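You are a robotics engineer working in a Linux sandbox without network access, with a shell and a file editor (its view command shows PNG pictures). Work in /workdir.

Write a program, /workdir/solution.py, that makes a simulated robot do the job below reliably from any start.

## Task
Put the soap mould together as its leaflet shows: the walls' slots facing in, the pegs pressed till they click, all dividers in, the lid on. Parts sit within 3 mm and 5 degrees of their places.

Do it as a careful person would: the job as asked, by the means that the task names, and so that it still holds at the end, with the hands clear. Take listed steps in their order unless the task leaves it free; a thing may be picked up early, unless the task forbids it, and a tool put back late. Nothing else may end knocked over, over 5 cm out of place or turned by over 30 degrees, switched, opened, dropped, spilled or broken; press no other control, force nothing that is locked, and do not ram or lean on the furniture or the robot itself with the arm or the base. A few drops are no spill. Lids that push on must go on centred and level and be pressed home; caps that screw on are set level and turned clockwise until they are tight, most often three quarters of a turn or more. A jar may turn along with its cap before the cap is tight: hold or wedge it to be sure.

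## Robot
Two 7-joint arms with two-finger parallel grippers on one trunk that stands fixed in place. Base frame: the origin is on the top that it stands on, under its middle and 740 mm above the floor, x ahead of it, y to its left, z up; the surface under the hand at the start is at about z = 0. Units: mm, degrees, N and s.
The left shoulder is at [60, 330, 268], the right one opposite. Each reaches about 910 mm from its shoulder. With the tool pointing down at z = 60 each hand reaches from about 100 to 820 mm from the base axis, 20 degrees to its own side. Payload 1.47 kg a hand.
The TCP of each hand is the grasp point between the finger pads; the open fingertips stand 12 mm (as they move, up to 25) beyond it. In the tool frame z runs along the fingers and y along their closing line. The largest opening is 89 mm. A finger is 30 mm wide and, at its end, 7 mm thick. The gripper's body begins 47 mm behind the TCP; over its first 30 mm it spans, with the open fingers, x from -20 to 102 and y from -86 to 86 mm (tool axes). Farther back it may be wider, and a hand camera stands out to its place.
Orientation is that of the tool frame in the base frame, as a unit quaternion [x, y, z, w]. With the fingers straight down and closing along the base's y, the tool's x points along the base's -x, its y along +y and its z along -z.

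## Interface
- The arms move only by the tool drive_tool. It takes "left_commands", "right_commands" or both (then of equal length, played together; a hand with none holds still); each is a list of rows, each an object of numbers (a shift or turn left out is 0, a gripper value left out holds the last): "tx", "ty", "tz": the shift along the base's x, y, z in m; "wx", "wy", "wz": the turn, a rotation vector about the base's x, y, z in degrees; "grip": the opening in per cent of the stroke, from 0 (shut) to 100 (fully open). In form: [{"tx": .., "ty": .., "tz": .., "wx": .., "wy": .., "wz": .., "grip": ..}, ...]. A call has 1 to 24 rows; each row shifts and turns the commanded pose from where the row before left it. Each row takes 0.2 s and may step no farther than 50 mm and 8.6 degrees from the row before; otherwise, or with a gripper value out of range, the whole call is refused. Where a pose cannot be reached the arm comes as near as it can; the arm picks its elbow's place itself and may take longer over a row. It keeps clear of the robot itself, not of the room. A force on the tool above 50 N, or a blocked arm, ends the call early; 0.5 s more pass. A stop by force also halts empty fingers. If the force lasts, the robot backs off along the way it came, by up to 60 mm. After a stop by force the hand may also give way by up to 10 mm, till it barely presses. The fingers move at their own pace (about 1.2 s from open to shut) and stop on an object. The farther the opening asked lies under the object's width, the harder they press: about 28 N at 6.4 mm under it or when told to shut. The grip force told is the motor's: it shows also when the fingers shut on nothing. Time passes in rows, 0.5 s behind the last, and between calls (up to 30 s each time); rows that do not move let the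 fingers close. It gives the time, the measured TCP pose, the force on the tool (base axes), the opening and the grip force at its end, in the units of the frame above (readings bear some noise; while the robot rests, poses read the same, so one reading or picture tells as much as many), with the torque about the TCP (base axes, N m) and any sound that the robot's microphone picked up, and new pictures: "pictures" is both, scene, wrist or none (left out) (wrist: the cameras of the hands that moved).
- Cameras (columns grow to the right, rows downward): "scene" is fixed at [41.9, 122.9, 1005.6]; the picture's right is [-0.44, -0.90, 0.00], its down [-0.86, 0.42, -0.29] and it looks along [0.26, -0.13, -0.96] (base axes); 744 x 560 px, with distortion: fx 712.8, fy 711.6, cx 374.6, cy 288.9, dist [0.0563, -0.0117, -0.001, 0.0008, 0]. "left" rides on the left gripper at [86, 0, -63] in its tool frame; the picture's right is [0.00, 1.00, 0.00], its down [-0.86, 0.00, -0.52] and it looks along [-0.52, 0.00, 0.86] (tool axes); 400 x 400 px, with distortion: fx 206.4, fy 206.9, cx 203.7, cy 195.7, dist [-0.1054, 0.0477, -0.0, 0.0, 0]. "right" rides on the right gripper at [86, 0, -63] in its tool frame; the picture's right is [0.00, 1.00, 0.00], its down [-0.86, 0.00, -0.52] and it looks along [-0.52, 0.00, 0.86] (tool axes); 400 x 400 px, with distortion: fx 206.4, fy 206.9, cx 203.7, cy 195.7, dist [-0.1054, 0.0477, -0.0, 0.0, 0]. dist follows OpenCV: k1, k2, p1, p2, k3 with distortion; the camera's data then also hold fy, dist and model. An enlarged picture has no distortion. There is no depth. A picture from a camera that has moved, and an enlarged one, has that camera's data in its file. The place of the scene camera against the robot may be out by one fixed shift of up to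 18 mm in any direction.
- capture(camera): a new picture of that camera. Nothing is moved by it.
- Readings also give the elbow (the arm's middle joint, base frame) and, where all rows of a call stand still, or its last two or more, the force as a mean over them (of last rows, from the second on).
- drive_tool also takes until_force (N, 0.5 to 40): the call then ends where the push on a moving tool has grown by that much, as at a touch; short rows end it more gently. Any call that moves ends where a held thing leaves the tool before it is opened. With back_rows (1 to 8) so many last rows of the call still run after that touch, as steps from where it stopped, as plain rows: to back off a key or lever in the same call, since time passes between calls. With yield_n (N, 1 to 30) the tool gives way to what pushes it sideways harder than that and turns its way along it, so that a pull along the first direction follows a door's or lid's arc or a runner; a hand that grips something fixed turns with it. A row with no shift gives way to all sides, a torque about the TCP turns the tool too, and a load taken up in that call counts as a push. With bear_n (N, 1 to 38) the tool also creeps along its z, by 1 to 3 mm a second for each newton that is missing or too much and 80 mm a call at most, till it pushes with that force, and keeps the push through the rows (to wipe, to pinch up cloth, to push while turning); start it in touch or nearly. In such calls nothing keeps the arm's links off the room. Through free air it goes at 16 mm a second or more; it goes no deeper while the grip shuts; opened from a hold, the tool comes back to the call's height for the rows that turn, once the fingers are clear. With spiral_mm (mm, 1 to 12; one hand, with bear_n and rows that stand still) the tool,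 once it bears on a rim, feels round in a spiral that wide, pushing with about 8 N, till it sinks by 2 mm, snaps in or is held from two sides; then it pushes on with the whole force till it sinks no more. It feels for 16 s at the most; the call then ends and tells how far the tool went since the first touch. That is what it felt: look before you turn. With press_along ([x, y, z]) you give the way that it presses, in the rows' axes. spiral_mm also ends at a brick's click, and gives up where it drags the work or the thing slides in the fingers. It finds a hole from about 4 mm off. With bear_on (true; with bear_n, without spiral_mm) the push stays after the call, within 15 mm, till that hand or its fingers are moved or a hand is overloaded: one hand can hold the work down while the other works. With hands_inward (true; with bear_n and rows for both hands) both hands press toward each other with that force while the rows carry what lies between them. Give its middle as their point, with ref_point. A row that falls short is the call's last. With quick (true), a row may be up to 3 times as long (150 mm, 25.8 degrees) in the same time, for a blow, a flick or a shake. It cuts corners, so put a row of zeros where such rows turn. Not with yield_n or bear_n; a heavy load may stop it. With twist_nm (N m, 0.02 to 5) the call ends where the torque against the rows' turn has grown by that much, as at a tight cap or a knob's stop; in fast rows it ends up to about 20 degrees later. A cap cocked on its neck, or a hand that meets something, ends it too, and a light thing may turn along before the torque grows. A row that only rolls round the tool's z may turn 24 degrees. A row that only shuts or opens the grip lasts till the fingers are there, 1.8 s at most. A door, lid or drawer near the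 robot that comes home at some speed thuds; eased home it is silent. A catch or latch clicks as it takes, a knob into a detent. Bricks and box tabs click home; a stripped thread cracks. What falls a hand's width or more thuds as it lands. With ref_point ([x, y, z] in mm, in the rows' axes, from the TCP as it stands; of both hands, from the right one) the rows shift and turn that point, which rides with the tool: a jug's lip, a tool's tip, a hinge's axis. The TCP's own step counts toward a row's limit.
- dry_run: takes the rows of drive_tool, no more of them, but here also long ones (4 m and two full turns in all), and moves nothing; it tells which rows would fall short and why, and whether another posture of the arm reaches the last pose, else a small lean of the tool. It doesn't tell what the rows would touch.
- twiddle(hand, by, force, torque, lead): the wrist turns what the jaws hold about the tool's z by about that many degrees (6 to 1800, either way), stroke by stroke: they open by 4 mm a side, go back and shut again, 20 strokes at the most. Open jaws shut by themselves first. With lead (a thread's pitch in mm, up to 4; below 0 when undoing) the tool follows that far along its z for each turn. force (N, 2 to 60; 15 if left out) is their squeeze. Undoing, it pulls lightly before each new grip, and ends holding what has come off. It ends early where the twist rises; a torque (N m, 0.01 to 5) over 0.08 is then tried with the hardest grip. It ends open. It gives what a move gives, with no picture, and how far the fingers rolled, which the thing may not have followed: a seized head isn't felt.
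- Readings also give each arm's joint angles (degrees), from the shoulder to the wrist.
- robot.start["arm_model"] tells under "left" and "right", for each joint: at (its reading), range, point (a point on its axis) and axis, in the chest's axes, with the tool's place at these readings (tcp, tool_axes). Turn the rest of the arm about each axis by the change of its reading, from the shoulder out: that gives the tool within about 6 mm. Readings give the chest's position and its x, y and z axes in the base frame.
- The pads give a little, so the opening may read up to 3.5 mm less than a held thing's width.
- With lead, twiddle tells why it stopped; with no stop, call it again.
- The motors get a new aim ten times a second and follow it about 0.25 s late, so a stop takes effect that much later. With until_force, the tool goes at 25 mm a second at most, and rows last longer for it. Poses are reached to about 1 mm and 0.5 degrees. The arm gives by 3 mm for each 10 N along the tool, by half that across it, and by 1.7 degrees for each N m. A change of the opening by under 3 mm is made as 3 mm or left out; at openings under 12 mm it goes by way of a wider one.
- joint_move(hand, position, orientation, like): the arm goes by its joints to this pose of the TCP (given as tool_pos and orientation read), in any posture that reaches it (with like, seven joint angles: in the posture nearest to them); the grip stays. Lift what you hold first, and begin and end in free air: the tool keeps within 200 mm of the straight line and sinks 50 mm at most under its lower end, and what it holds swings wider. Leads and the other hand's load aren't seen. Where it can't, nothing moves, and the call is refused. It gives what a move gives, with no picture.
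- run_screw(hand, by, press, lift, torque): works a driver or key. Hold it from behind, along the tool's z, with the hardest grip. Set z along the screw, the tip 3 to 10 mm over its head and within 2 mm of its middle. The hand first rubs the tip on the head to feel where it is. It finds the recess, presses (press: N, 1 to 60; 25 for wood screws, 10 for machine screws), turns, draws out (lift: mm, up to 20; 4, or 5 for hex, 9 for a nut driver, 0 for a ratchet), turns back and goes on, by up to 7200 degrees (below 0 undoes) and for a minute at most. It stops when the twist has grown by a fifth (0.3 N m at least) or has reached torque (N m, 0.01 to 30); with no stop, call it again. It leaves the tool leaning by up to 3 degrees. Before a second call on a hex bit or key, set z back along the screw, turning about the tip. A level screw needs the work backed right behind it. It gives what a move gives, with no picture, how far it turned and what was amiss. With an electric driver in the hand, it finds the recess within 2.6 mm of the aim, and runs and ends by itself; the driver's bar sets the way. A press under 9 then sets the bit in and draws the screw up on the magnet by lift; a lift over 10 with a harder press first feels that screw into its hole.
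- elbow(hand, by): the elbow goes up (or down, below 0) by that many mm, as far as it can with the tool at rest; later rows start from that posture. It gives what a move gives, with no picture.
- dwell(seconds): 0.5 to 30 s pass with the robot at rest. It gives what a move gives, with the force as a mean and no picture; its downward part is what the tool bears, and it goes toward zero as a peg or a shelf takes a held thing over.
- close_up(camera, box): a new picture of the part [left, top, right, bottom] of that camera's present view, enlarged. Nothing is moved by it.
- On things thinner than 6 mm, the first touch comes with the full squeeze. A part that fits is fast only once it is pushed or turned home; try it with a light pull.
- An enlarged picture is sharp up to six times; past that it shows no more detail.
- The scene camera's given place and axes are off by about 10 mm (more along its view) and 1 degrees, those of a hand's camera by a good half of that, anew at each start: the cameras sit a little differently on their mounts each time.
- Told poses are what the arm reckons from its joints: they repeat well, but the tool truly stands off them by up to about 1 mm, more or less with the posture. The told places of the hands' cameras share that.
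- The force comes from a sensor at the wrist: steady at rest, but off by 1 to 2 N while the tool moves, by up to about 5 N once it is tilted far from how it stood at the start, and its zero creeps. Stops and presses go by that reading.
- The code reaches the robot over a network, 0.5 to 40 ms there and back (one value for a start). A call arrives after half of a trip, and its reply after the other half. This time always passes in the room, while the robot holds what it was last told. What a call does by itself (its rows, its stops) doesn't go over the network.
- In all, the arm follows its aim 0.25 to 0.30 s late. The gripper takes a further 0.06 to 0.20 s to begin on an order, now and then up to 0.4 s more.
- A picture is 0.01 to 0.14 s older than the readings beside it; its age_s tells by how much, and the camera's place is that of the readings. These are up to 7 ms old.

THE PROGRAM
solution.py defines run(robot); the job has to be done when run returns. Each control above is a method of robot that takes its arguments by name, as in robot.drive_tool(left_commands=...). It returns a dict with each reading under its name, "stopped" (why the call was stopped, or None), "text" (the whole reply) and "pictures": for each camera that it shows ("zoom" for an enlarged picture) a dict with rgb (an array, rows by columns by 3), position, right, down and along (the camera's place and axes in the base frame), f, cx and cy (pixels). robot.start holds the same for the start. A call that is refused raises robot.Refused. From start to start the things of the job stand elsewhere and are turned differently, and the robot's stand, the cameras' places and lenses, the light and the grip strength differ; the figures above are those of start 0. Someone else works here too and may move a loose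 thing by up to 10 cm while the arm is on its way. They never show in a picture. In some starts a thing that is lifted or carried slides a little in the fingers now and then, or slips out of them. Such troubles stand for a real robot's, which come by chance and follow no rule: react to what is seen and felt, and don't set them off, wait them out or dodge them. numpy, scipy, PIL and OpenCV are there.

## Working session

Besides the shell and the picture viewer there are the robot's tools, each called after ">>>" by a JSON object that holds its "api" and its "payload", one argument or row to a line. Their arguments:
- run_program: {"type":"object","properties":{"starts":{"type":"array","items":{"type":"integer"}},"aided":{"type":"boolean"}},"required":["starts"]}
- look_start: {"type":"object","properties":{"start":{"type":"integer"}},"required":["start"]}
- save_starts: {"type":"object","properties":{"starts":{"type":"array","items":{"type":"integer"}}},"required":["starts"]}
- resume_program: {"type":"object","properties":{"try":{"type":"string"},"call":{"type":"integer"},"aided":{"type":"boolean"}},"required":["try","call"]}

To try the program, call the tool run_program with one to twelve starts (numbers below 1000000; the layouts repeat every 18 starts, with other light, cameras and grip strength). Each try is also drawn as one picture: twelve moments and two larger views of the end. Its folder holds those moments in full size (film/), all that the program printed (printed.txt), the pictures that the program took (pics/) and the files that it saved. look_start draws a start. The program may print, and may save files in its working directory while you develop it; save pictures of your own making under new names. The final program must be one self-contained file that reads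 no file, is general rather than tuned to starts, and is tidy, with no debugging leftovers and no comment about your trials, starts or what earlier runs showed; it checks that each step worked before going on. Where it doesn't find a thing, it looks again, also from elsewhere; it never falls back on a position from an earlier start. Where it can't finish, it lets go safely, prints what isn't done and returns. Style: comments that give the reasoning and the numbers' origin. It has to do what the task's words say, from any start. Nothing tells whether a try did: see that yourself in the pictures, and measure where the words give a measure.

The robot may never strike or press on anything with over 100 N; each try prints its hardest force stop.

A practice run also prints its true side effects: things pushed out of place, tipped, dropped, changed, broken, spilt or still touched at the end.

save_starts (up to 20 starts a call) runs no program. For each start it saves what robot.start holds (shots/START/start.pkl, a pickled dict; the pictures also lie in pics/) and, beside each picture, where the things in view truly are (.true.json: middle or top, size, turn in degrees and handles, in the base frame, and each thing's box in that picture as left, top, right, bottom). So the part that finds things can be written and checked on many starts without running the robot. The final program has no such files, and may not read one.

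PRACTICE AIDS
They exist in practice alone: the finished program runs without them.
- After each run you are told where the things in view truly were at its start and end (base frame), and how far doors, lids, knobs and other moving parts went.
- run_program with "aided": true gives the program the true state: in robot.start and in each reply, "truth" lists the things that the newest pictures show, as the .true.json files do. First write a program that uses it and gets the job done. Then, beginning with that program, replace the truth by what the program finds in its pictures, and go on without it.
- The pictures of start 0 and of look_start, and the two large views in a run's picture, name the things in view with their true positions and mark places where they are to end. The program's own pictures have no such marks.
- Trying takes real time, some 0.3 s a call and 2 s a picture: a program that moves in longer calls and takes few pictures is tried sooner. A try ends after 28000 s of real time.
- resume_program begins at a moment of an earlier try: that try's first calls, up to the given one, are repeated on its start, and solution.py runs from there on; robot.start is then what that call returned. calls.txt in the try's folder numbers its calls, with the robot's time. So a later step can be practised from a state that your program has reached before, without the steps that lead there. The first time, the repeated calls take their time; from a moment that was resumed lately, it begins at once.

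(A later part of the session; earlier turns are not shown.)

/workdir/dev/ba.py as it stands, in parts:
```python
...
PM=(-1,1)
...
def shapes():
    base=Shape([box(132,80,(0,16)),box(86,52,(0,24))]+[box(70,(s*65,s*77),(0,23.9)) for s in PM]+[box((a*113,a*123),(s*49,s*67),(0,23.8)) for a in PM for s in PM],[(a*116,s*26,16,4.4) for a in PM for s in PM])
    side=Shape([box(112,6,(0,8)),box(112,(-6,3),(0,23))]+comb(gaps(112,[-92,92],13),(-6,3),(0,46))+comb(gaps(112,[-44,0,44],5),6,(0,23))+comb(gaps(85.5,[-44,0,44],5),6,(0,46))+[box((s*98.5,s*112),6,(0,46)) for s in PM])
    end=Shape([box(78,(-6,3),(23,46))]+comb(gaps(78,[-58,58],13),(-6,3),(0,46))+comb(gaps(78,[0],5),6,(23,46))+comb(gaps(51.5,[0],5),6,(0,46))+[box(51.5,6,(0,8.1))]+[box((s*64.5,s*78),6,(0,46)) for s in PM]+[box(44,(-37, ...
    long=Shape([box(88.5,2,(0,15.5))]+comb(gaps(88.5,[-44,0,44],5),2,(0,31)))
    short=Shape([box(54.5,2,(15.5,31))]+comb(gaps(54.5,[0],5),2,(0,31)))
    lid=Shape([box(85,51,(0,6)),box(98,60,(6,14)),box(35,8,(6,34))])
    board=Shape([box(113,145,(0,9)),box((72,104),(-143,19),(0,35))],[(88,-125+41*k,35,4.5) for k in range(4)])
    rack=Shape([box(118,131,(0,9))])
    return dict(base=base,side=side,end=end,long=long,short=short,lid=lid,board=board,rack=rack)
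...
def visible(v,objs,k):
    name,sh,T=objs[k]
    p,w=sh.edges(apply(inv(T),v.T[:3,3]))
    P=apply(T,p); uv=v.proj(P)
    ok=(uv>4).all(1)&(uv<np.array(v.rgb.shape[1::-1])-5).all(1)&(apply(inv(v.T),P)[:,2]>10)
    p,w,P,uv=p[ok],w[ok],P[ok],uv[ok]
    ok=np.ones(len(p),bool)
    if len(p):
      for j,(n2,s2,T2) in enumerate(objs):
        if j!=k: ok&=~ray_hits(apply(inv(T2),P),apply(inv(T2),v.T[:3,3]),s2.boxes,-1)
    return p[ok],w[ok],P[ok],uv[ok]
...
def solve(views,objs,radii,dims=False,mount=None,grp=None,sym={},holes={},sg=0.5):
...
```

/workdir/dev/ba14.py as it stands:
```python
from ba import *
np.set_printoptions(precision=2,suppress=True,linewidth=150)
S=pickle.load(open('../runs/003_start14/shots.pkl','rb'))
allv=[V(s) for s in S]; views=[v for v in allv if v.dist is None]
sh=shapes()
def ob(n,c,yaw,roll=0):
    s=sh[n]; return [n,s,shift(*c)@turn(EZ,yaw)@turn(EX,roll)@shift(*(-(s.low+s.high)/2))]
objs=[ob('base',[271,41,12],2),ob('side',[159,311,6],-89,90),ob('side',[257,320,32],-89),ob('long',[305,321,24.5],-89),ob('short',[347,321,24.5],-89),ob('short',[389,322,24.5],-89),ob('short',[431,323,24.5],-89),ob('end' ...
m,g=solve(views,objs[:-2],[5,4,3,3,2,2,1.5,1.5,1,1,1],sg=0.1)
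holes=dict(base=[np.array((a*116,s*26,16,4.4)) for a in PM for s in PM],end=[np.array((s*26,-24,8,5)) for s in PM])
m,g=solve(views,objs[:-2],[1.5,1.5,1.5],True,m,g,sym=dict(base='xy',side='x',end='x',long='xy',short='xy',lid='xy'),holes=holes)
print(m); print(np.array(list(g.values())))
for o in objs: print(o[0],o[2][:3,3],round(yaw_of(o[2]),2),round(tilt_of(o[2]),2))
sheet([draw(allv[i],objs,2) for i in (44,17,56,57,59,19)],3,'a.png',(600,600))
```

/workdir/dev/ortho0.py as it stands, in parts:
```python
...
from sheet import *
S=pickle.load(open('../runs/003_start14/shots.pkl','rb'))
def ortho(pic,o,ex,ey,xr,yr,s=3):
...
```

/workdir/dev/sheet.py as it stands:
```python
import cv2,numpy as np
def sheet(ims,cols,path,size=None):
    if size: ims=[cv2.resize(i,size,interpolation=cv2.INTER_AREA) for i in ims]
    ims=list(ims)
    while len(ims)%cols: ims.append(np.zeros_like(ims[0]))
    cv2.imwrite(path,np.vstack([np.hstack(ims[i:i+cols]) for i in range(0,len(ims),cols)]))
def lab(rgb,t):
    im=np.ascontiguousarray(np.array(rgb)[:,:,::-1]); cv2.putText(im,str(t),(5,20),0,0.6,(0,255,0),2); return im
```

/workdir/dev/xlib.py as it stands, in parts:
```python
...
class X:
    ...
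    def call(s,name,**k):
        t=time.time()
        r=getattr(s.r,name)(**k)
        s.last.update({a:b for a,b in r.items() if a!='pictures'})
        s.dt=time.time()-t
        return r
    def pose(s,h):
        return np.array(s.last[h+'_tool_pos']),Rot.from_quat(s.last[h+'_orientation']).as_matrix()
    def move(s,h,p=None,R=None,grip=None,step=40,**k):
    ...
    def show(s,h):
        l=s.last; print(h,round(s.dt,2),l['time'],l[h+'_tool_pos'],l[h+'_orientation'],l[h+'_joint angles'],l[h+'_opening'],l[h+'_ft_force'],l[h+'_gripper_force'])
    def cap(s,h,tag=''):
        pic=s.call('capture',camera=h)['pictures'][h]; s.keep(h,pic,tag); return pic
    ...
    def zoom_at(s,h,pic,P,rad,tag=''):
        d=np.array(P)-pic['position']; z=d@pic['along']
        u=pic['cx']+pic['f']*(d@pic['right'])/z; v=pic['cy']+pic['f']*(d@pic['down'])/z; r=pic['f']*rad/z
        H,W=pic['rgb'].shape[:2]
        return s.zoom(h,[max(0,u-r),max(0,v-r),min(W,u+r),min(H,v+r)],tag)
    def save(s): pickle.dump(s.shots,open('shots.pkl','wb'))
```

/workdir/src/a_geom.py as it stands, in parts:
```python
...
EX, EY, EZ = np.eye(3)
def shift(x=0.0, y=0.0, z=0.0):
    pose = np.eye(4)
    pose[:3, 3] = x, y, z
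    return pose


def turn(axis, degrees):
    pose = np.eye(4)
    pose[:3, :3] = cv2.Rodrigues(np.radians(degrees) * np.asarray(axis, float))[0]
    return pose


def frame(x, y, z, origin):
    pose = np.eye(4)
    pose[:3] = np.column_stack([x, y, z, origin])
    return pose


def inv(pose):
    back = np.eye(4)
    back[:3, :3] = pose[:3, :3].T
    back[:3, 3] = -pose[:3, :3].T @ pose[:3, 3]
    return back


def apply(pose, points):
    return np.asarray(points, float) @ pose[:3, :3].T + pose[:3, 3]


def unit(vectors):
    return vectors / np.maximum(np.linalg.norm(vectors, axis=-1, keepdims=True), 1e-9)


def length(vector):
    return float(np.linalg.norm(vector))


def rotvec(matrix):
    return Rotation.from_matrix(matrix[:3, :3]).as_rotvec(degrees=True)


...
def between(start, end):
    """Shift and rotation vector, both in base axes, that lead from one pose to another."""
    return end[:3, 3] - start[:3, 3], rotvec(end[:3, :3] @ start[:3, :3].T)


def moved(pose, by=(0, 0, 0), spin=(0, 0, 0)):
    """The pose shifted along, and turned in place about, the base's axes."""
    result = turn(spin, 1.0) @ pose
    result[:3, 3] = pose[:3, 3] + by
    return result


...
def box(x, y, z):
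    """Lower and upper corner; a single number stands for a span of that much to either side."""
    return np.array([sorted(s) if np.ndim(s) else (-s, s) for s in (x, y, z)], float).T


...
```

View /workdir/dev/a.png

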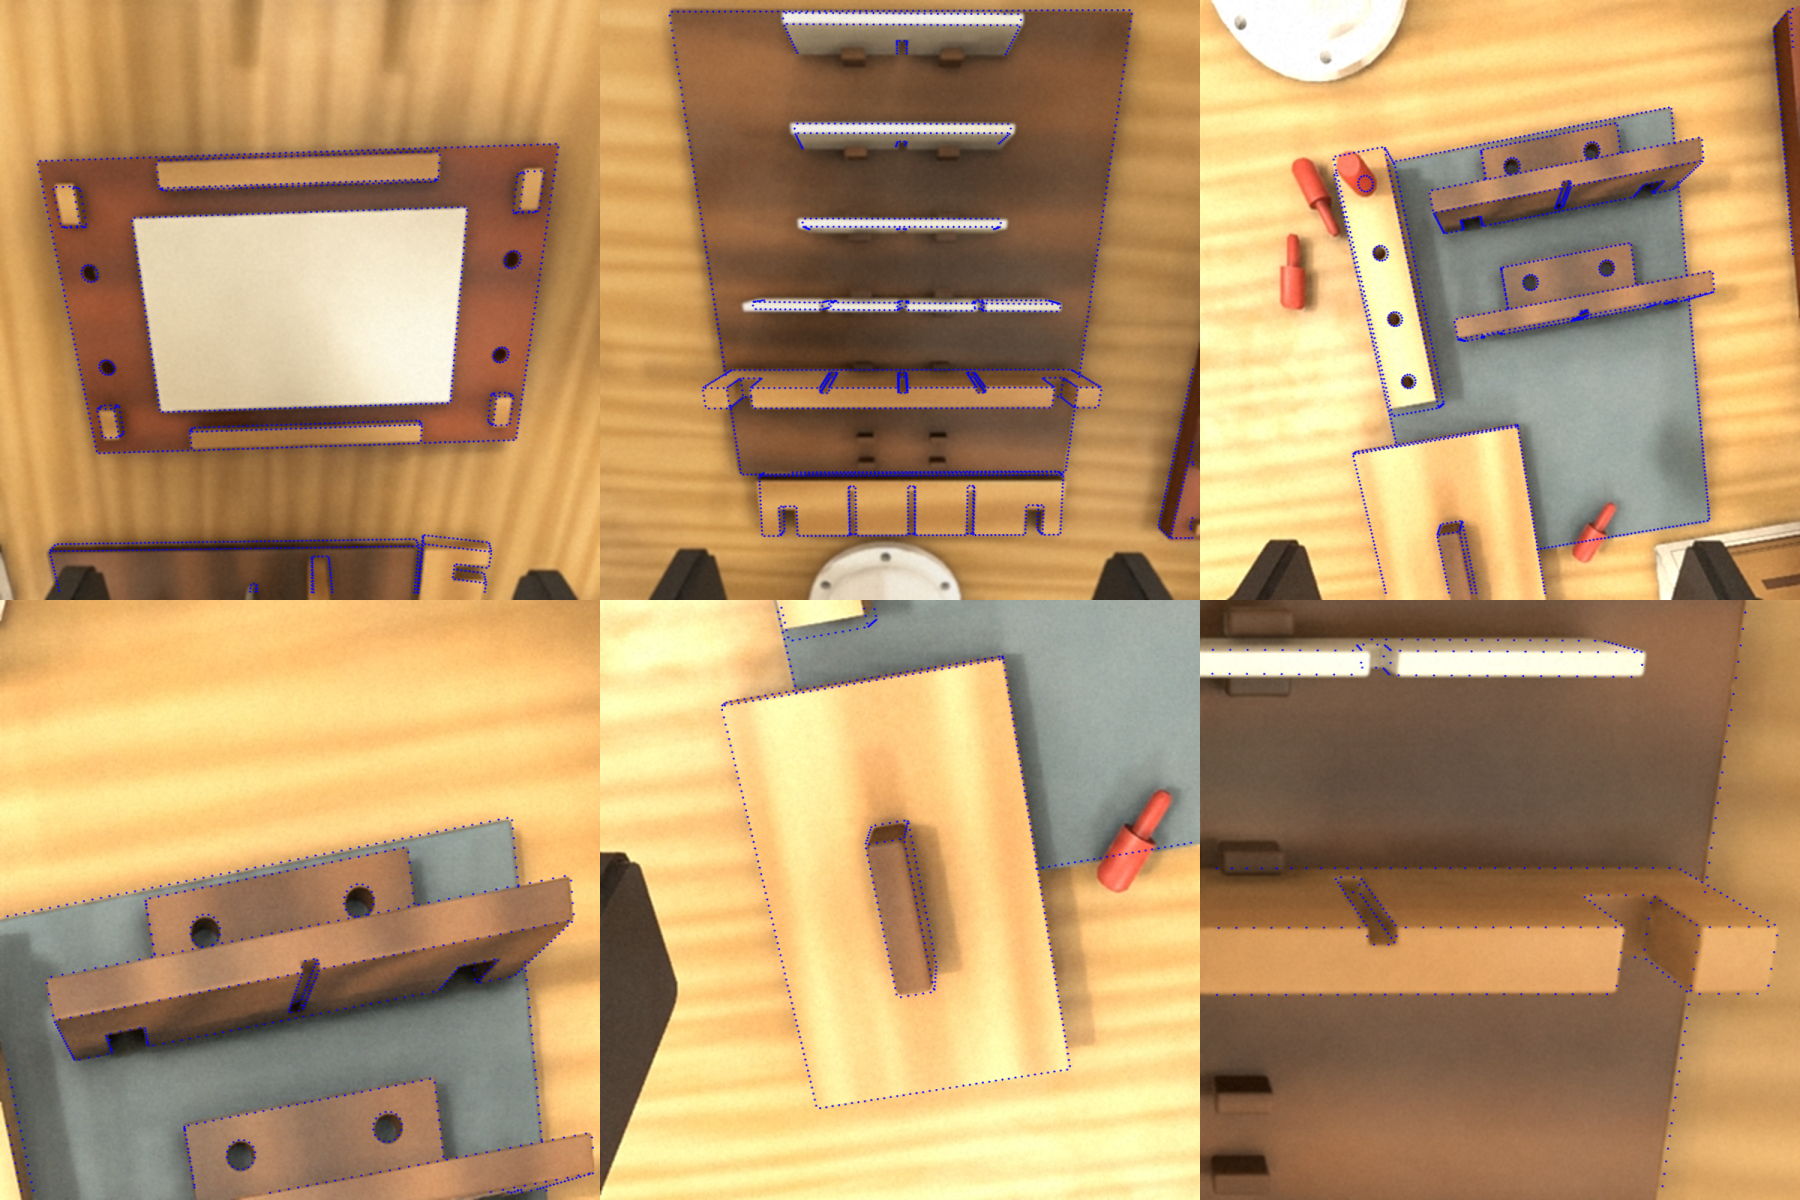

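```bash
cd /workdir/dev; export OPENBLAS_NUM_THREADS=1
python3 - <<'E'
s=open('ba.py').read()
s=s.replace("box(86,52,(0,24))","box(85.5,51.5,(0,23))").replace("(s*65,s*77),(0,23.9)","(s*64.5,s*76.5),(0,23.1)").replace("(a*113,a*123),(s*49,s*67),(0,23.8)","(a*112.5,a*122.5),(s*49,s*67),(0,23.2)").replace("a*116","a*115")
s=s.replace("box(44,(-37,0),(0,8))],[(s*26,-24,8,5)","box(44,(-37,0),(0,10))],[(s*26,-23,10,4.8)").replace("box((72,104),(-143,19),(0,35))","box((72,104),(-143,16),(0,35))")
s=s.replace("if j!=k: ok&=","if j!=k and n2 not in ('rack','board'): ok&=").replace("s.boxes.shape","")
open('ba.py','w').write(s)
s=open('ba14.py').read()
s=s.replace("m,g=solve(views,objs[:-2],[5,4,3,3,2,2,1.5,1.5,1,1,1],sg=0.1)","m={'left': np.array([-3.4 , -2.87,  1.67, -0.04,  0.61, -0.35]), 'right': np.array([ 1.75, -0.65, -0.36,  0.37, -0.09, -0.1 ])}\nm,g=solve(views,objs[:-2],[1.5,1.5,1.5,1.5,1,1,1,1,1],sg=0.1,mount=m)")
s=s.replace("a*116","a*115").replace("(s*26,-24,8,5)) for s in PM]","(s*26,-23,10,4.8)) for s in PM],board=[np.array((88,-125+41*k,35,4.5)) for k in range(4)]").replace("objs[:-2],[1.5,1.5,1.5],True","objs,[1.5,1.5,1.5,1.5,1.5,1.5],True")
open('ba14.py','w').write(s)
E
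time python3 ba14.py
```

```text
r 1.5 median 1.105 24570
r 1.5 median 0.668 24891
r 1.5 median 0.45 24960
r 1.5 median 0.394 25024
r 1 median 0.345 24835
r 1 median 0.321 24888
r 1 median 0.313 24895
r 1 median 0.308 24925
r 1 median 0.307 24939
pp [-0.24 -0.16]
r 1.5 median 0.37 32714
r 1.5 median 0.335 32731
r 1.5 median 0.317 32707
r 1.5 median 0.309 32682
r 1.5 median 0.306 32670
r 1.5 median 0.307 32666
pp [-0.28 -0.25]

 base r: 4.4>4.39(2164) 
 base x: 70.0>69.87(489) 85.5>85.46(2136) 112.5>112.68(520) 122.5>122.14(492) 132.0>131.88(3028) 
 base xh: 115.0>114.96(1079) 
 base y: 49.0>48.85(119) 51.5>51.53(1972) 64.5>64.65(888) 67.0>67.50(50) 76.5>75.99(446) 80.0>79.89(3765) 
 base yh: 26.0>25.99(1086) 
 base z: 16.0>15.65(1383) 23.0>23.27(314) 23.1>23.32(155) 23.2>23.09(168) 
 board r: 4.5>4.35(1323) 
 board x: -113.0>-113.35(1575) 72.0>72.05(3070) 104.0>104.32(858) 113.0>112.81(1339) 
 board xh: 88.0>88.17(685) 
 board y: -145.0>-145.02(1741) -143.0>-142.95(57) 16.0>15.89(42) 145.0>145.20(222) 
 board yh: -125.0>-124.91(55) -84.0>-84.23(381) -43.0>-43.04(103) -2.0>-1.93(103) 
 board z: 9.0>8.26(692) 35.0>34.39(222) 
 end r: 4.8>4.82(2220) 
 end x: 2.5>2.55(239) 44.0>43.87(770) 51.5>51.61(81) 64.5>65.02(48) 78.0>77.98(785) 
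 end xh: 26.0>26.05(1138) 
 end y: -37.0>-36.86(1893) -6.0>-5.92(2733) 3.0>2.90(146) 6.0>5.89(5252) 
 end yh: -23.0>-23.02(1083) 
 end z: 8.1>8.07(4) 10.0>10.56(282) 23.0>23.29(18) 46.0>46.63(294) 
 lid x: 35.0>35.11(48) 98.0>98.26(236) 
 lid y: 8.0>7.75(249) 60.0>60.03(699) 
 lid z: 6.0>6.26(11) 14.0>14.02(117) 34.0>33.73(23) 
 long x: 2.5>2.53(195) 41.5>41.51(122) 46.5>46.47(223) 88.5>88.41(119) 
 long y: 2.0>2.04(7398) 
 long z: 15.5>14.50(12) 31.0>30.20(158) 
 rack x: -118.0>-117.82(530) 118.0>117.82(2500) 
 rack y: -131.0>-130.69(1535) 131.0>130.69(872) 
 rack z: 9.0>7.77(846) 
 short x: 2.5>2.40(364) 54.5>54.43(1433) 
 short y: 2.0>2.03(18272) 
 short z: 15.5>15.33(37) 31.0>30.31(1641) 
 side x: 2.5>2.52(676) 41.5>41.42(1058) 46.5>46.37(344) 85.5>85.32(950) 98.5>98.46(781) 112.0>111.75(1221) 
 side y: -6.0>-5.86(4489) 3.0>2.96(536) 6.0>5.91(9064) 
 side z: 8.0>7.79(195) 23.0>22.83(239) 46.0>45.60(1904) 
{'left': array([-3.94, -2.78,  1.48,  0.06,  0.84, -0.72]), 'right': array([ 1.81, -0.32, -0.51,  0.47, -0.09, -0.15])}
[[ 0.13  0.07  0.18 -0.02  0.04 -0.01]
 [-0.15 -0.26  0.11  0.02 -0.04 -0.02]
 [ 0.02 -0.12  0.03  0.02 -0.    0.02]
 [-0.02 -0.09 -0.21  0.02 -0.03  0.03]
 [-0.21  0.32 -0.16 -0.01  0.01 -0.05]
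 [ 0.01  0.01 -0.05 -0.01 -0.    0.04]
 [-0.16  0.03 -0.04  0.02 -0.04  0.01]
 [ 0.35  0.02  0.15 -0.04  0.07 -0.03]
 [ 0.05  0.15  0.1   0.01  0.    0.01]
 [-0.16  0.03 -0.05 -0.02  0.01 -0.04]
 [-0.   -0.19  0.18  0.01 -0.01  0.03]
 [ 0.13  0.01 -0.23  0.01 -0.    0.  ]]
base [271.75  41.45   1.13] 2.53 0.01
side [181.73 311.72   6.38] -89.3 90.01
side [257.01 320.4    9.92] -88.98 0.2
long [305.23 321.31   9.93] -88.96 0.22
short [347.35 322.03   9.77] -88.95 0.3
short [389.5  322.76   9.83] -88.94 0.37
short [431.66 323.49   9.95] -88.94 0.67
end [ 224.22 -200.16    9.33] -89.93 0.19
end [ 296.65 -199.89    8.79] -89.86 0.57
lid [ 464.75 -312.2     9.19] 179.52 0.96
board [ 325.59 -230.35    0.52] -89.94 0.25
rack [317.18 321.68  -0.04] -88.94 0.09
real	0m25.290s
user	0m24.994s
sys	0m0.296s
```

```bash
cd /workdir
cat > src/d_kin.py <<'E'
from a_geom import *
# ---------------------------------------------------------------------------
# Arm kinematics, used to choose among grips and postures before anything moves.
# ---------------------------------------------------------------------------


class Kinematics:
    def __init__(self, model, chest):
        self.zero = np.array(model["at"])
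        self.low, self.high = np.array(model["range"]).T
        self.pivots = apply(chest, model["point"])
        self.axes = unit(np.array(model["axis"]) @ chest[:3, :3].T)
        self.tool = chest @ frame(*model["tool_axes"], model["tcp"])
        self.shoulder = self.pivots[0]

    def forward(self, joints):
        """The tool's pose, and each joint's pivot and axis."""
        chain, pivots, axes = np.eye(4), [], []
        for pivot, axis, angle in zip(self.pivots, self.axes, joints - self.zero):
            pivots.append(apply(chain, pivot))
            axes.append(chain[:3, :3] @ axis)
            link = turn(axis, angle)
            link[:3, 3] = pivot - link[:3, :3] @ pivot
            chain = chain @ link
        return chain @ self.tool, np.array(pivots), np.array(axes)

    def room(self, joints):
        """Degrees left to the nearest joint limit."""
        return float(np.minimum(joints - self.low, self.high - joints).min())

    def posture(self, goal):
        """Elbow-up joint angles that reach the goal, or None (damped least squares)."""
        wrist = goal[:3, 3] - 250 * goal[:3, 2] - self.shoulder
        heading = np.degrees(np.arctan2(wrist[1], wrist[0])) * np.sign(self.axes[0, 2])
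        joints = np.array([heading, -30.0, 0.0, 130.0, 0.0, 80.0, 0.0])
        tool, _, axes = self.forward(joints)
        joints[6] = between(tool, goal)[1] @ axes[6]
        for _ in range(40):
            tool, pivots, axes = self.forward(joints)
            by, spin = between(tool, goal)
            if length(by) < 0.5 and length(spin) < 0.2:
                joints = (joints + 180) % 360 - 180
                return joints if self.room(joints) > 2 else None
            # One degree counts as 4 mm. The upper arm's roll stays 0: that keeps the elbow up.
            jacobian = np.vstack([np.radians(np.cross(axes, tool[:3, 3] - pivots)).T, 4 * axes.T])
            jacobian[:, 2] = 0
            step = jacobian.T @ np.linalg.solve(jacobian @ jacobian.T + 0.05 * np.eye(6),
                                                np.r_[by, 4 * spin])
            joints = joints + step * min(1.0, 20 / np.abs(step).max())
        return None
E
cat > solution.py <<'E'
import sys; sys.path[:0]=['/workdir/dev','/workdir/src']
from xlib import *
from d_kin import *
def run(robot):
    np.set_printoptions(precision=2,suppress=True,linewidth=150)
    x=X(robot); st=robot.start
    ch=frame(*st['chest axes'],st['chest position'])
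    K={h:Kinematics(st['arm_model'][h],ch) for h in ('left','right')}
    def jm(h,T):
        q=K[h].posture(T); print('ik',q)
        try: x.jm(h,T[:3,3],T[:3,:3],None if q is None else [float(v) for v in q])
        except robot.Refused as e: print('REFUSED',e)
        x.show(h); print(' err',*between(T,cur(h)))
    def cur(h):
        p,R=x.pose(h); return frame(*R.T,p)
    D=turn(EX,180)
    jm('left',shift(300,200,200)@turn(EZ,-60)@D)
    def cam():
        p=x.call('capture',camera='left')['pictures']['left']; return frame(p['right'],p['down'],p['along'],p['position'])
    c0=cam(); p0=x.pose('left')[0]
    for row in [{}]*2+[{'tx':.0002}]*4+[{'tx':-.0002}]*4+[{'ty':.0005}]*2+[{'ty':-.001}]+[{'wz':.1}]*3+[{'wz':-.3}]+[{'tz':-.04},{},{'tz':.04},{}]:
        x.call('drive_tool',left_commands=[row or {'tx':0}]); print(row,x.pose('left')[0]-p0,between(c0,cam())[1],x.last['time'])
    # handover geometry
    P=shift(330,0,260)
    R=P@turn(EX,45)@turn(EZ,-90)@D   # camera away from the left hand
    print('Rz',R[:3,2],R[:3,0])
    x.move('right',grip=18); x.move('left',grip=35)
    jm('right',R@shift(0,0,-18))
    L=P@turn(EX,-45)@D
    jm('left',L@shift(0,0,-140))
    x.cap('left'); x.cap('right'); x.cap('scene')
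    d=L[:3,2]*0.005
    print(robot.dry_run(left_commands=[dict(zip(('tx','ty','tz'),map(float,d)))]*24))
    r=x.move('left',(L@shift(0,0,-43))[:3,3],step=15,until_force=8); print(r['text'][:300],r['stopped']); print(apply(inv(L),x.pose('left')[0]))
    x.cap('left'); x.cap('right'); pic=x.cap('scene'); x.zoom_at('scene',pic,P[:3,3],120)
    x.move('left',(L@shift(0,0,-160))[:3,3])
    # pictures of the right gripper
    for yaw,g in ((90,100),(90,35),(0,35)):
        jm('right',shift(350,-200,200)@turn(EZ,yaw)@D); x.move('right',grip=g)
        jm('left',shift(350,130,260)@turn(EX,-59)@turn(EZ,90)@D if 0 else shift(350,130,280)@turn(EX,-90)@D)
        pic=x.cap('left'); x.zoom_at('left',pic,[350,-200,290],150,'grip')
    x.save()
E
```

```text
(no output)
```

>>> {"api": "run_program", "payload": {
  "starts": [9],
  "aided": true
}}

```text
start 9: the program ran to its end; ended at 51 s after 73 calls; force stops 0; side effects: none; picture: runs/004_start9/film.png
truly, at the start (base frame, mm): soap mould base middle [332.0, 11.0, 12.0], turned 161.0 degrees; pale side wall middle [238.0, 283.0, 32.0], turned -71.0 degrees; pale side wall middle [286.0, 300.0, 32.0], turned -71.0 degrees; long divider middle [331.0, 316.0, 25.0], turned -71.0 degrees; short divider middle [370.0, 330.0, 25.0], turned -71.0 degrees; short divider middle [410.0, 344.0, 25.0], turned -71.0 degrees; short divider middle [450.0, 358.0, 25.0], turned -71.0 degrees; dark end wall middle [251.0, -253.0, 32.0], turned -91.0 degrees; dark end wall middle [323.0, -254.0, 32.0], turned -91.0 degrees; mould lid middle [499.0, -352.0, 26.0], turned 123.0 degrees; red locking peg middle [165.0, -379.0, 8.0], turned 45.0 degrees; red locking peg middle [272.0, -417.0, 8.0], turned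 -56.0 degrees; red locking peg middle [314.0, -454.0, 8.0], turned -95.0 degrees; red locking peg middle [462.0, -197.0, 17.0], turned -78.0 degrees; mould parts board middle [367.0, -285.0, 18.0], turned -91.0 degrees; soap mould leaflet middle [630.0, 0.0, 133.0], turned -90.0 degrees
truly, at the end (base frame, mm): soap mould base middle [332.0, 11.0, 12.0], turned 161.0 degrees; pale side wall middle [238.0, 283.0, 32.0], turned -71.0 degrees; pale side wall middle [286.0, 300.0, 32.0], turned -71.0 degrees; long divider middle [331.0, 316.0, 25.0], turned -71.0 degrees; short divider middle [370.0, 330.0, 25.0], turned -71.0 degrees; dark end wall middle [251.0, -253.0, 32.0], turned -91.0 degrees; dark end wall middle [323.0, -254.0, 32.0], turned -91.0 degrees; mould lid middle [499.0, -352.0, 26.0], turned 123.0 degrees; red locking peg middle [165.0, -379.0, 8.0], turned 45.0 degrees; red locking peg middle [272.0, -417.0, 8.0], turned -56.0 degrees; red locking peg middle [314.0, -454.0, 8.0], turned -95.0 degrees; red locking peg middle [462.0, -197.0, 17.0], turned -78.0 degrees; mould parts board middle [367.0, -285.0, 18.0], turned -91.0 degrees; divider rack middle [342.0, 320.0, 10.0], turned -71.0 degrees; soap mould leaflet middle [630.0, 0.0, 133.0], turned -90.0 degrees
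 45.0, 'tilt': 90, 'foot_top_z': [0.0, 16.0]}, {'name': 'red locking peg', 'centre': [314.0, -454.0, 8.0], 'size': [16.0, 16.0, 49.0], 'yaw': -95.0, 'tilt': 90, 'foot_top_z': [-2.0, 18.0]}, {'name': 'red locking peg', 'centre': [462.0, -197.0, 17.0], 'size': [16.0, 16.0, 49.0], 'yaw': -78.0, 'tilt': 90, 'foot_top_z': [9.0, 25.0]}, {'name': 'soap mould leaflet', 'centre': [630.0, 0.0, 133.0], 'size': [420.0, 193.0, 265.0], 'yaw': -90.0, 'tilt': 0, 'foot_top_z': [0.0, 265.0]}, {'name': 'mould parts board', 'centre': [367.0, -285.0, 18.0], 'size': [226.0, 290.0, 35.0], 'yaw': -91.0, 'tilt': 0, 'foot_top_z': [0.0, 35.0]}, {'name': 'divider rack', 'centre': [342.0, 320.0, 10.0], 'size': [236.0, 262.0, 20.0], 'yaw': -71.0, 'tilt': 0, 'foot_top_z': [0.0, 20.0]}], 'pictures': {}}
time: 34.5
left_tool_pos: [330.1, 30.0, 290.6]
left_orientation: [0.924, 0.0, 0.0, 0.382]
left_ft_force: [-1.8, 3.2, -1.3]
left_wrist_torque: [-0.48, -0.19, 0.21]
left_opening: 30.8
left_gripper_force: 0.1
left_joint angles: [20.9, -32.5, 9.4, 147.5, 56.8, 54.1, -1.1]
left_elbow: [-48.9, 363.0, 542. None
[  0.1    0.42 -42.85]
ik [ 24.16 -28.44   0.   148.4   -0.    60.03 -65.85]
right 3.36 39.7 [349.9, -200.4, 200.3] [0.707, 0.708, 0.001, -0.001] [24.3, -28.6, -0.2, 148.5, 0.0, 60.1, -66.0] 16.0 [-0.1, 0.0, 0.0] 0.1
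 err [-0.1 -0.4  0.3] [0.16 0.   0.08]
ik [-10.88 -14.24   0.   156.73  81.35  96.59 -52.98]
left 1.56 43.3 [350.3, 130.6, 279.8] [0.707, 0.002, 0.001, 0.707] [-10.0, -14.4, -0.9, 156.9, 81.3, 96.3, -52.8] 30.8 [-1.9, 5.8, -2.5] 0.0
 err [ 0.3  0.6 -0.2] [0.   0.08 0.24]
ik [ 24.16 -28.44   0.   148.4   -0.    60.03 -65.85]
right 0.7 44.1 [349.8, -200.4, 200.1] [0.707, 0.708, 0.001, -0.001] [24.3, -28.6, -0.2, 148.5, 0.0, 60.1, -66.0] 88.7 [-0.4, 0.2, 0.3] 0.2
 err [-0.2 -0.4  0.1] [0.16 0.   0.08]
ik [-10.88 -14.24   0.   156.73  81.35  96.59 -52.98]
left 0.97 46.5 [350.1, 130.4, 279.9] [0.708, 0.001, 0.0, 0.707] [-9.9, -14.5, -1.0, 156.9, 81.3, 96.3, -52.7] 30.8 [-1.9, 5.7, -2.2] 0.0
 err [ 0.1  0.4 -0.1] [0.08 0.08 0.08]
ik [ 24.18 -28.43   0.   148.4   -0.    60.03  24.17]
right 1.94 49.0 [349.7, -200.2, 199.5] [1.0, -0.001, -0.001, 0.0] [22.4, -28.5, 1.6, 148.5, 0.9, 60.0, 23.5] 31.3 [0.1, 0.3, 0.3] 0.1
 err [-0.3 -0.2 -0.5] [ 0.    0.11 -0.11]
ik [-10.88 -14.24   0.   156.73  81.35  96.59 -52.98]
left 0.62 50.6 [350.1, 130.4, 279.9] [0.708, 0.001, 0.0, 0.707] [-9.9, -14.5, -1.0, 156.9, 81.3, 96.3, -52.7] 30.8 [-1.9, 5.8, -2.3] 0.1
 err [ 0.1  0.4 -0.1] [0.08 0.08 0.08]
```

```bash
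cd /workdir; cut -c1-200 runs/004_start9/printed.txt | head -38; cd dev;  python3 -c "
import pickle
from sheet import *
S=pickle.load(open('../runs/004_start9/shots.pkl','rb'))
print(len(S))
sheet([lab(S[i]['pic']['rgb'],i) for i in (3,4,6,8,10,12)],3,'a.png',(450,450))
"
```

```text
ik [ 28.38 -39.18   0.   155.37   0.    63.82 -31.61]
left 2.38 2.9 [300.2, 200.2, 200.2] [0.866, -0.499, 0.0, 0.001] [29.0, -39.2, -0.7, 155.4, -0.3, 63.9, -31.3] 88.7 [-0.2, 0.1, 0.0] 0.1
 err [0.2 0.2 0.2] [-0.1   0.06  0.1 ]
{} [ 0.1 -0.1  0.2] [-0.   -0.01 -0.11] 3.7
{} [ 0.1 -0.1  0.2] [-0.   -0.01 -0.11] 4.5
{'tx': 0.0002} [ 0.1 -0.1  0.2] [ 0.   -0.01 -0.11] 5.3
{'tx': 0.0002} [ 0.1 -0.1  0.1] [-0.   -0.01 -0.11] 6.1
{'tx': 0.0002} [ 0.1 -0.1  0.2] [ 0.   -0.01 -0.11] 6.9
{'tx': 0.0002} [ 0.1 -0.1  0.2] [-0.   -0.01 -0.11] 7.7
{'tx': -0.0002} [ 0.1 -0.1  0.2] [ 0.   -0.01 -0.11] 8.5
{'tx': -0.0002} [ 0.1 -0.1  0.2] [-0.   -0.01 -0.11] 9.3
{'tx': -0.0002} [ 0.1 -0.1  0.2] [ 0.   -0.01 -0.11] 10.1
{'tx': -0.0002} [ 0.1 -0.1  0.2] [ 0.   -0.01 -0.11] 10.9
{'ty': 0.0005} [ 0.1 -0.1  0.2] [-0.   -0.01 -0.11] 11.7
{'ty': 0.0005} [-0.1  1.  -0.1] [-0.01 -0.   -0.11] 12.5
{'ty': -0.001} [-0.1 -0.2  0. ] [ 0.   -0.02 -0.15] 13.3
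{'wz': 0.1} [-0.1 -0.1  0. ] [-0.01 -0.02 -0.13] 14.1
{'wz': 0.1} [-0.1 -0.1  0. ] [-0.01 -0.02 -0.13] 14.9
{'wz': 0.1} [ 0.  -0.1 -0.1] [ 0.02 -0.01  0.38] 15.7
{'wz': -0.3} [-0.1 -0.1 -0.1] [ 0.01  0.01 -0.13] 16.5
{'tz': -0.04} [  0.1  -0.4 -39.9] [ 0.07  0.09 -0.12] 17.3
{} [ -0.1  -0.3 -39.8] [ 0.01 -0.   -0.12] 18.1
{'tz': 0.04} [ 0.1 -0.2 -0.4] [-0.03 -0.12 -0.14] 18.9
{} [ 0.2 -0.1 -0.7] [ 0.02 -0.01 -0.13] 19.7
Rz [-0.    0.71 -0.71] [ 0.   -0.71 -0.71]
ik [ 36.24 -28.73   0.   148.64  54.67  44.32  90.78]
right 4.45 28.3 [329.8, -12.7, 272.4] [-0.652, 0.654, 0.27, 0.271] [35.3, -28.9, 0.8, 148.8, 55.0, 44.6, 90.7] 16.0 [0.0, 0.9, -0.3] 0.0
 err [-0.2   0.03 -0.33] [ 0.   -0.01 -0.18]
ik [ 15.52 -40.29   0.   142.13  46.21  70.71   2.45]
left 1.93 30.0 [329.9, 99.2, 359.3] [0.924, 0.001, 0.0, 0.382] [15.5, -40.4, 0.1, 142.1, 46.1, 70.7, 2.6] 30.8 [-1.5, 3.3, -1.3] 0.0
 err [-0.1   0.21  0.31] [0.08 0.04 0.11]
{'stopped': None, 'text': 'every row is in reach', 'every row is in reach': '', 'truth': [{'name': 'soap mould base', 'centre': [332.0, 11.0, 12.0], 'size': [264.0, 160.0, 24.0], 'yaw': 161.0, 'tilt':
time: 34.5
left_tool_pos: [330.1, 30.0, 290.6]
left_orientation: [0.924, 0.0, 0.0, 0.382]
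left_ft_force: [-1.8, 3.2, -1.3]
left_wrist_torque: [-0.48, -0.19, 0.21]
left_opening: 30.8
13
```

View /workdir/dev/a.png

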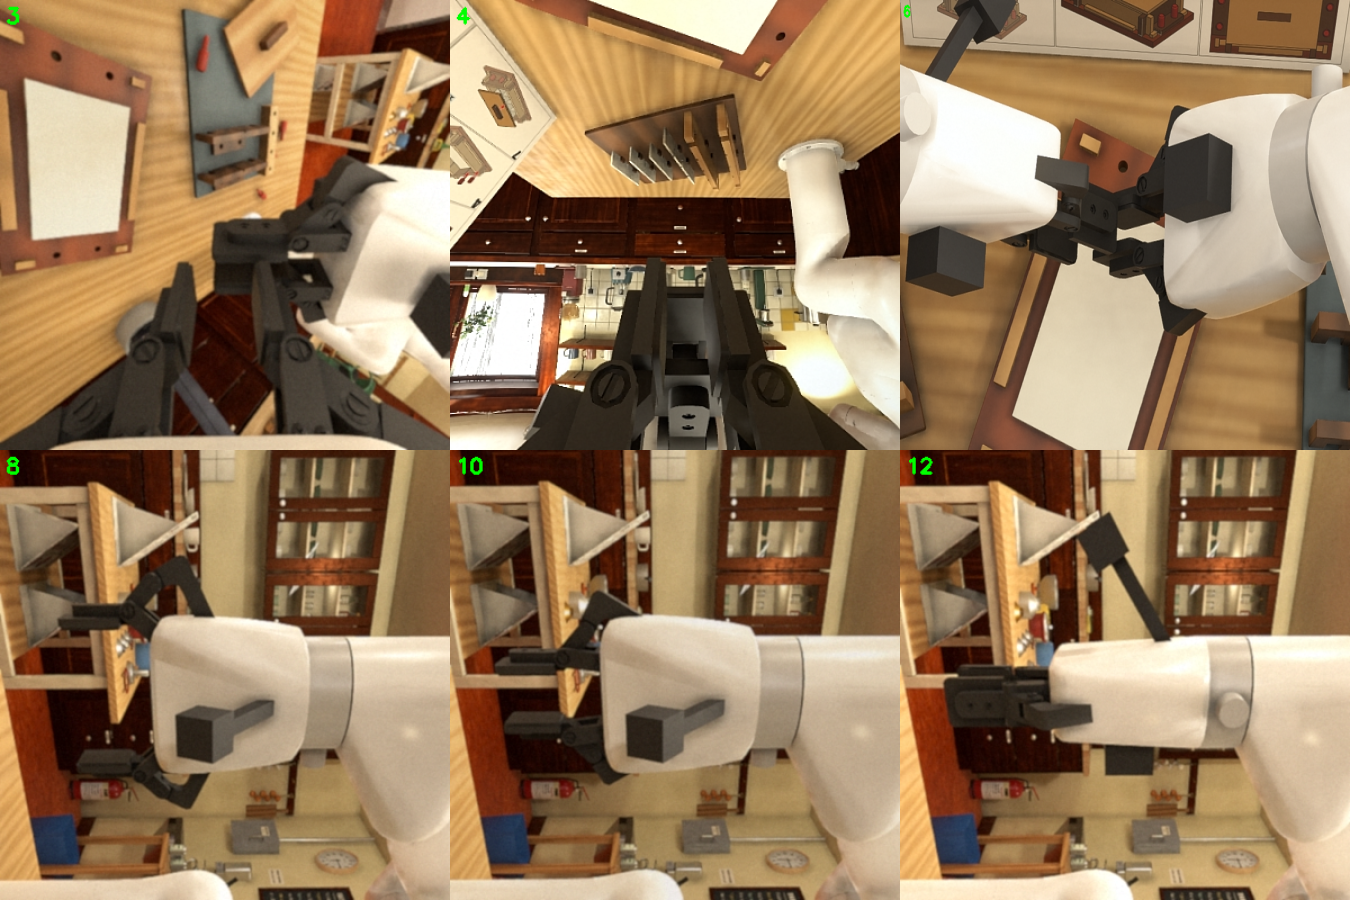

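```bash
cd /workdir; cat > solution.py <<'E'
import sys; sys.path[:0]=['/workdir/dev','/workdir/src']
from xlib import *
from d_kin import *
def run(robot):
    np.set_printoptions(precision=2,suppress=True,linewidth=150)
    x=X(robot); st=robot.start
    ch=frame(*st['chest axes'],st['chest position'])
    K={h:Kinematics(st['arm_model'][h],ch) for h in ('left','right')}
    def cur(h):
        p,R=x.pose(h); return frame(*R.T,p)
    D=turn(EX,180)
    aim=shift(300,100,120)@turn(EZ,-20)@D
    x.jm('left',aim[:3,3],aim[:3,:3],[float(v) for v in K['left'].posture(aim)])
    M=[]
    def cam():
        p=x.call('capture',camera='left')['pictures']['left']; c=frame(p['right'],p['down'],p['along'],p['position']); m=inv(cur('left'))@c; M.append(np.r_[m[:3,3],rotvec(m)]); return c
    rng=np.random.default_rng(0)
    def go(rows,**k):
        nonlocal aim
        for r in rows: aim=moved(aim,r[:3],r[3:])
        x.call('drive_tool',left_commands=[dict(zip(['tx','ty','tz','wx','wy','wz'],map(float,np.r_[np.array(r[:3])/1000,r[3:]]))) for r in rows],**k)
        return np.concatenate(between(aim,cur('left')))
    def trial(name,f,n=8,**k):
        E=np.array([go(f(np.r_[rng.normal(0,.3,2),0,0,0,rng.normal(0,.1)]),**k) for i in range(n)]); cam()
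        print(name,'mean',E.mean(0),'sd',E.std(0),'dt',round(x.dt,2))
    Z=np.array([0,0,1,0,0,0.]); W=np.array([0,0,0,0,0,1.])
    trial('up3',lambda d:[3*Z+d,-3*Z])
    trial('up3 hold',lambda d:[3*Z+d,-3*Z,0*Z,0*Z])
    trial('up3 yaw',lambda d:[3*Z+d+1.5*W,-3*Z-1.5*W])
    trial('up10',lambda d:[10*Z+d,-10*Z])
    trial('guard',lambda d:[5*Z+d,-5*Z],until_force=5)
    print('descent')
    for i in range(8): print(go([-2*Z]))
    print('creep x')
    for i in range(10): print(go([np.array([.3,0,0,0,0,0])]))
    print('creep w')
    for i in range(8): print(go([.1*W]))
    for i in range(10): go([np.r_[rng.normal(0,5,3),rng.normal(0,2,3)]]); cam()
    np.set_printoptions(precision=3)
    print(np.mean(M,0),np.std(M,0))
    print(' '*2500)
E
```

```text
(no output)
```

>>> {"api": "run_program", "payload": {
  "starts": [9]
}}

```text
start 9: the program ran to its end; ended at 74 s after 92 calls; force stops 0; side effects: none; picture: runs/005_start9/film.png
truly, at the start (base frame, mm): soap mould base middle [332.0, 11.0, 12.0], turned 161.0 degrees; pale side wall middle [238.0, 283.0, 32.0], turned -71.0 degrees; pale side wall middle [286.0, 300.0, 32.0], turned -71.0 degrees; long divider middle [331.0, 316.0, 25.0], turned -71.0 degrees; short divider middle [370.0, 330.0, 25.0], turned -71.0 degrees; short divider middle [410.0, 344.0, 25.0], turned -71.0 degrees; short divider middle [450.0, 358.0, 25.0], turned -71.0 degrees; dark end wall middle [251.0, -253.0, 32.0], turned -91.0 degrees; dark end wall middle [323.0, -254.0, 32.0], turned -91.0 degrees; mould lid middle [499.0, -352.0, 26.0], turned 123.0 degrees; red locking peg middle [165.0, -379.0, 8.0], turned 45.0 degrees; red locking peg middle [272.0, -417.0, 8.0], turned -56.0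 degrees; red locking peg middle [314.0, -454.0, 8.0], turned -95.0 degrees; red locking peg middle [462.0, -197.0, 17.0], turned -78.0 degrees; mould parts board middle [367.0, -285.0, 18.0], turned -91.0 degrees; soap mould leaflet middle [630.0, 0.0, 133.0], turned -90.0 degrees
truly, at the end (base frame, mm): soap mould base middle [332.0, 11.0, 12.0], turned 161.0 degrees; pale side wall middle [238.0, 283.0, 32.0], turned -71.0 degrees; pale side wall middle [286.0, 300.0, 32.0], turned -71.0 degrees; long divider middle [331.0, 316.0, 25.0], turned -71.0 degrees; short divider middle [370.0, 330.0, 25.0], turned -71.0 degrees; short divider middle [410.0, 344.0, 25.0], turned -71.0 degrees; short divider middle [450.0, 358.0, 25.0], turned -71.0 degrees; dark end wall middle [251.0, -253.0, 32.0], turned -91.0 degrees; dark end wall middle [323.0, -254.0, 32.0], turned -91.0 degrees; mould lid middle [499.0, -352.0, 26.0], turned 123.0 degrees; red locking peg middle [165.0, -379.0, 8.0], turned 45.0 degrees; red locking peg middle [272.0, -417.0, 8.0], turned -56.0 degrees; red locking peg middle [314.0, -454.0, 8.0], turned -95.0 degrees; red locking peg middle [462.0, -197.0, 17.0], turned -78.0 degrees; divider rack middle [342.0, 320.0, 10.0], turned -71.0 degrees; mould parts board middle [367.0, -285.0, 18.0], turned -91.0 degrees
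```

```bash
cd /workdir; cut -c1-200 runs/005_start9/printed.txt
```

```text
up3 mean [-0.07  0.01  0.18  0.21 -0.14  0.02] sd [0.25 0.15 0.23 0.01 0.04 0.12] dt 0.72
up3 hold mean [ 0.   -0.16  0.22  0.21 -0.11  0.03] sd [0.22 0.25 0.31 0.01 0.05 0.1 ] dt 0.8
up3 yaw mean [-0.17 -0.24  0.15  0.12 -0.14  0.05] sd [0.2  0.38 0.19 0.06 0.05 0.12] dt 0.47
up10 mean [-0.32 -0.07 -0.03  0.07 -0.21 -0.03] sd [0.28 0.2  0.31 0.04 0.05 0.15] dt 0.47
guard mean [-0.29 -0.14 -0.01  0.08 -0.2   0.01] sd [0.28 0.17 0.24 0.01 0.05 0.13] dt 0.81
descent
[-0.45 -0.22 -0.4   0.09 -0.13 -0.24]
[-0.55 -0.22  0.2   0.09 -0.13 -0.24]
[-0.85 -0.32  0.1   0.09 -0.13 -0.24]
[-0.75 -0.32  0.1   0.08 -0.24 -0.24]
[-0.55 -0.32 -0.1   0.09 -0.13 -0.24]
[-0.15 -0.32 -0.4   0.08 -0.24 -0.24]
[-0.05 -0.32  0.5   0.08 -0.24 -0.24]
[-0.35 -0.22  0.3   0.08 -0.24 -0.24]
creep x
[-0.65 -0.22  0.4   0.08 -0.24 -0.24]
[-0.05 -0.32  0.5   0.08 -0.24 -0.24]
[-0.45 -0.42  0.5   0.08 -0.24 -0.24]
[-0.75 -0.42  0.5   0.08 -0.24 -0.24]
[ 0.05 -0.02  0.3   0.08 -0.24 -0.24]
[-0.25 -0.12  0.4   0.08 -0.24 -0.24]
[-0.55 -0.12  0.4   0.08 -0.24 -0.24]
[-0.85 -0.12  0.4   0.08 -0.24 -0.24]
[-0.15 -0.12  0.2   0.08 -0.24 -0.24]
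[-0.55 -0.12  0.2   0.08 -0.24 -0.24]
creep w
[-0.55 -0.12  0.2   0.08 -0.24  0.11]
[-0.55 -0.12  0.2   0.08 -0.24  0.01]
[-0.55 -0.12  0.2   0.08 -0.24 -0.09]
[-0.55 -0.12  0.2   0.08 -0.24 -0.19]
[-0.55 -0.12  0.2   0.08 -0.24 -0.29]
[-0.55 -0.12  0.2   0.08 -0.24  0.08]
[-0.55 -0.12  0.2   0.08 -0.24 -0.02]
[-0.55 -0.12  0.2   0.08 -0.24 -0.12]
[ 86.257  -0.31  -63.29  -24.357 -24.412  87.655] [0.145 0.215 0.127 0.036 0.044 0.044]
                                                                                                                                                                                                        
```

```bash
cd /workdir; ls . src dev runs
cd dev; cat > grip0.py <<'E'
import pickle,cv2,numpy as np
exec(open('ortho0.py').read().split("def ax")[0].replace('003_start14','004_start9'))
a=[ortho(S[i]['pic'],[350,-200+o,200],[1,0,0],[0,0,-1],(-120,120),(-170,40),2.5) for i,o in ((8,5),(10,5),(12,15))]
cv2.imwrite('a.png',np.clip(np.hstack(a)**0.7*5.3,0,255))
E
python3 grip0.py
```

```text
.:
dev
pics
runs
shots
solution.py
src
start0

dev:
__pycache__
a.png
ba.py
ba14.py
m0.png
m1.png
m2.png
mont.py
ortho0.py
sheet.py
xlib.py

runs:
002_start9
003_start14
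004_start9
005_start9

src:
__pycache__
a_geom.py
d_kin.py[ WARN:0@0.098] global loadsave.cpp:1063 imwrite_ Unsupported depth image for selected encoder is fallbacked to CV_8U.
```

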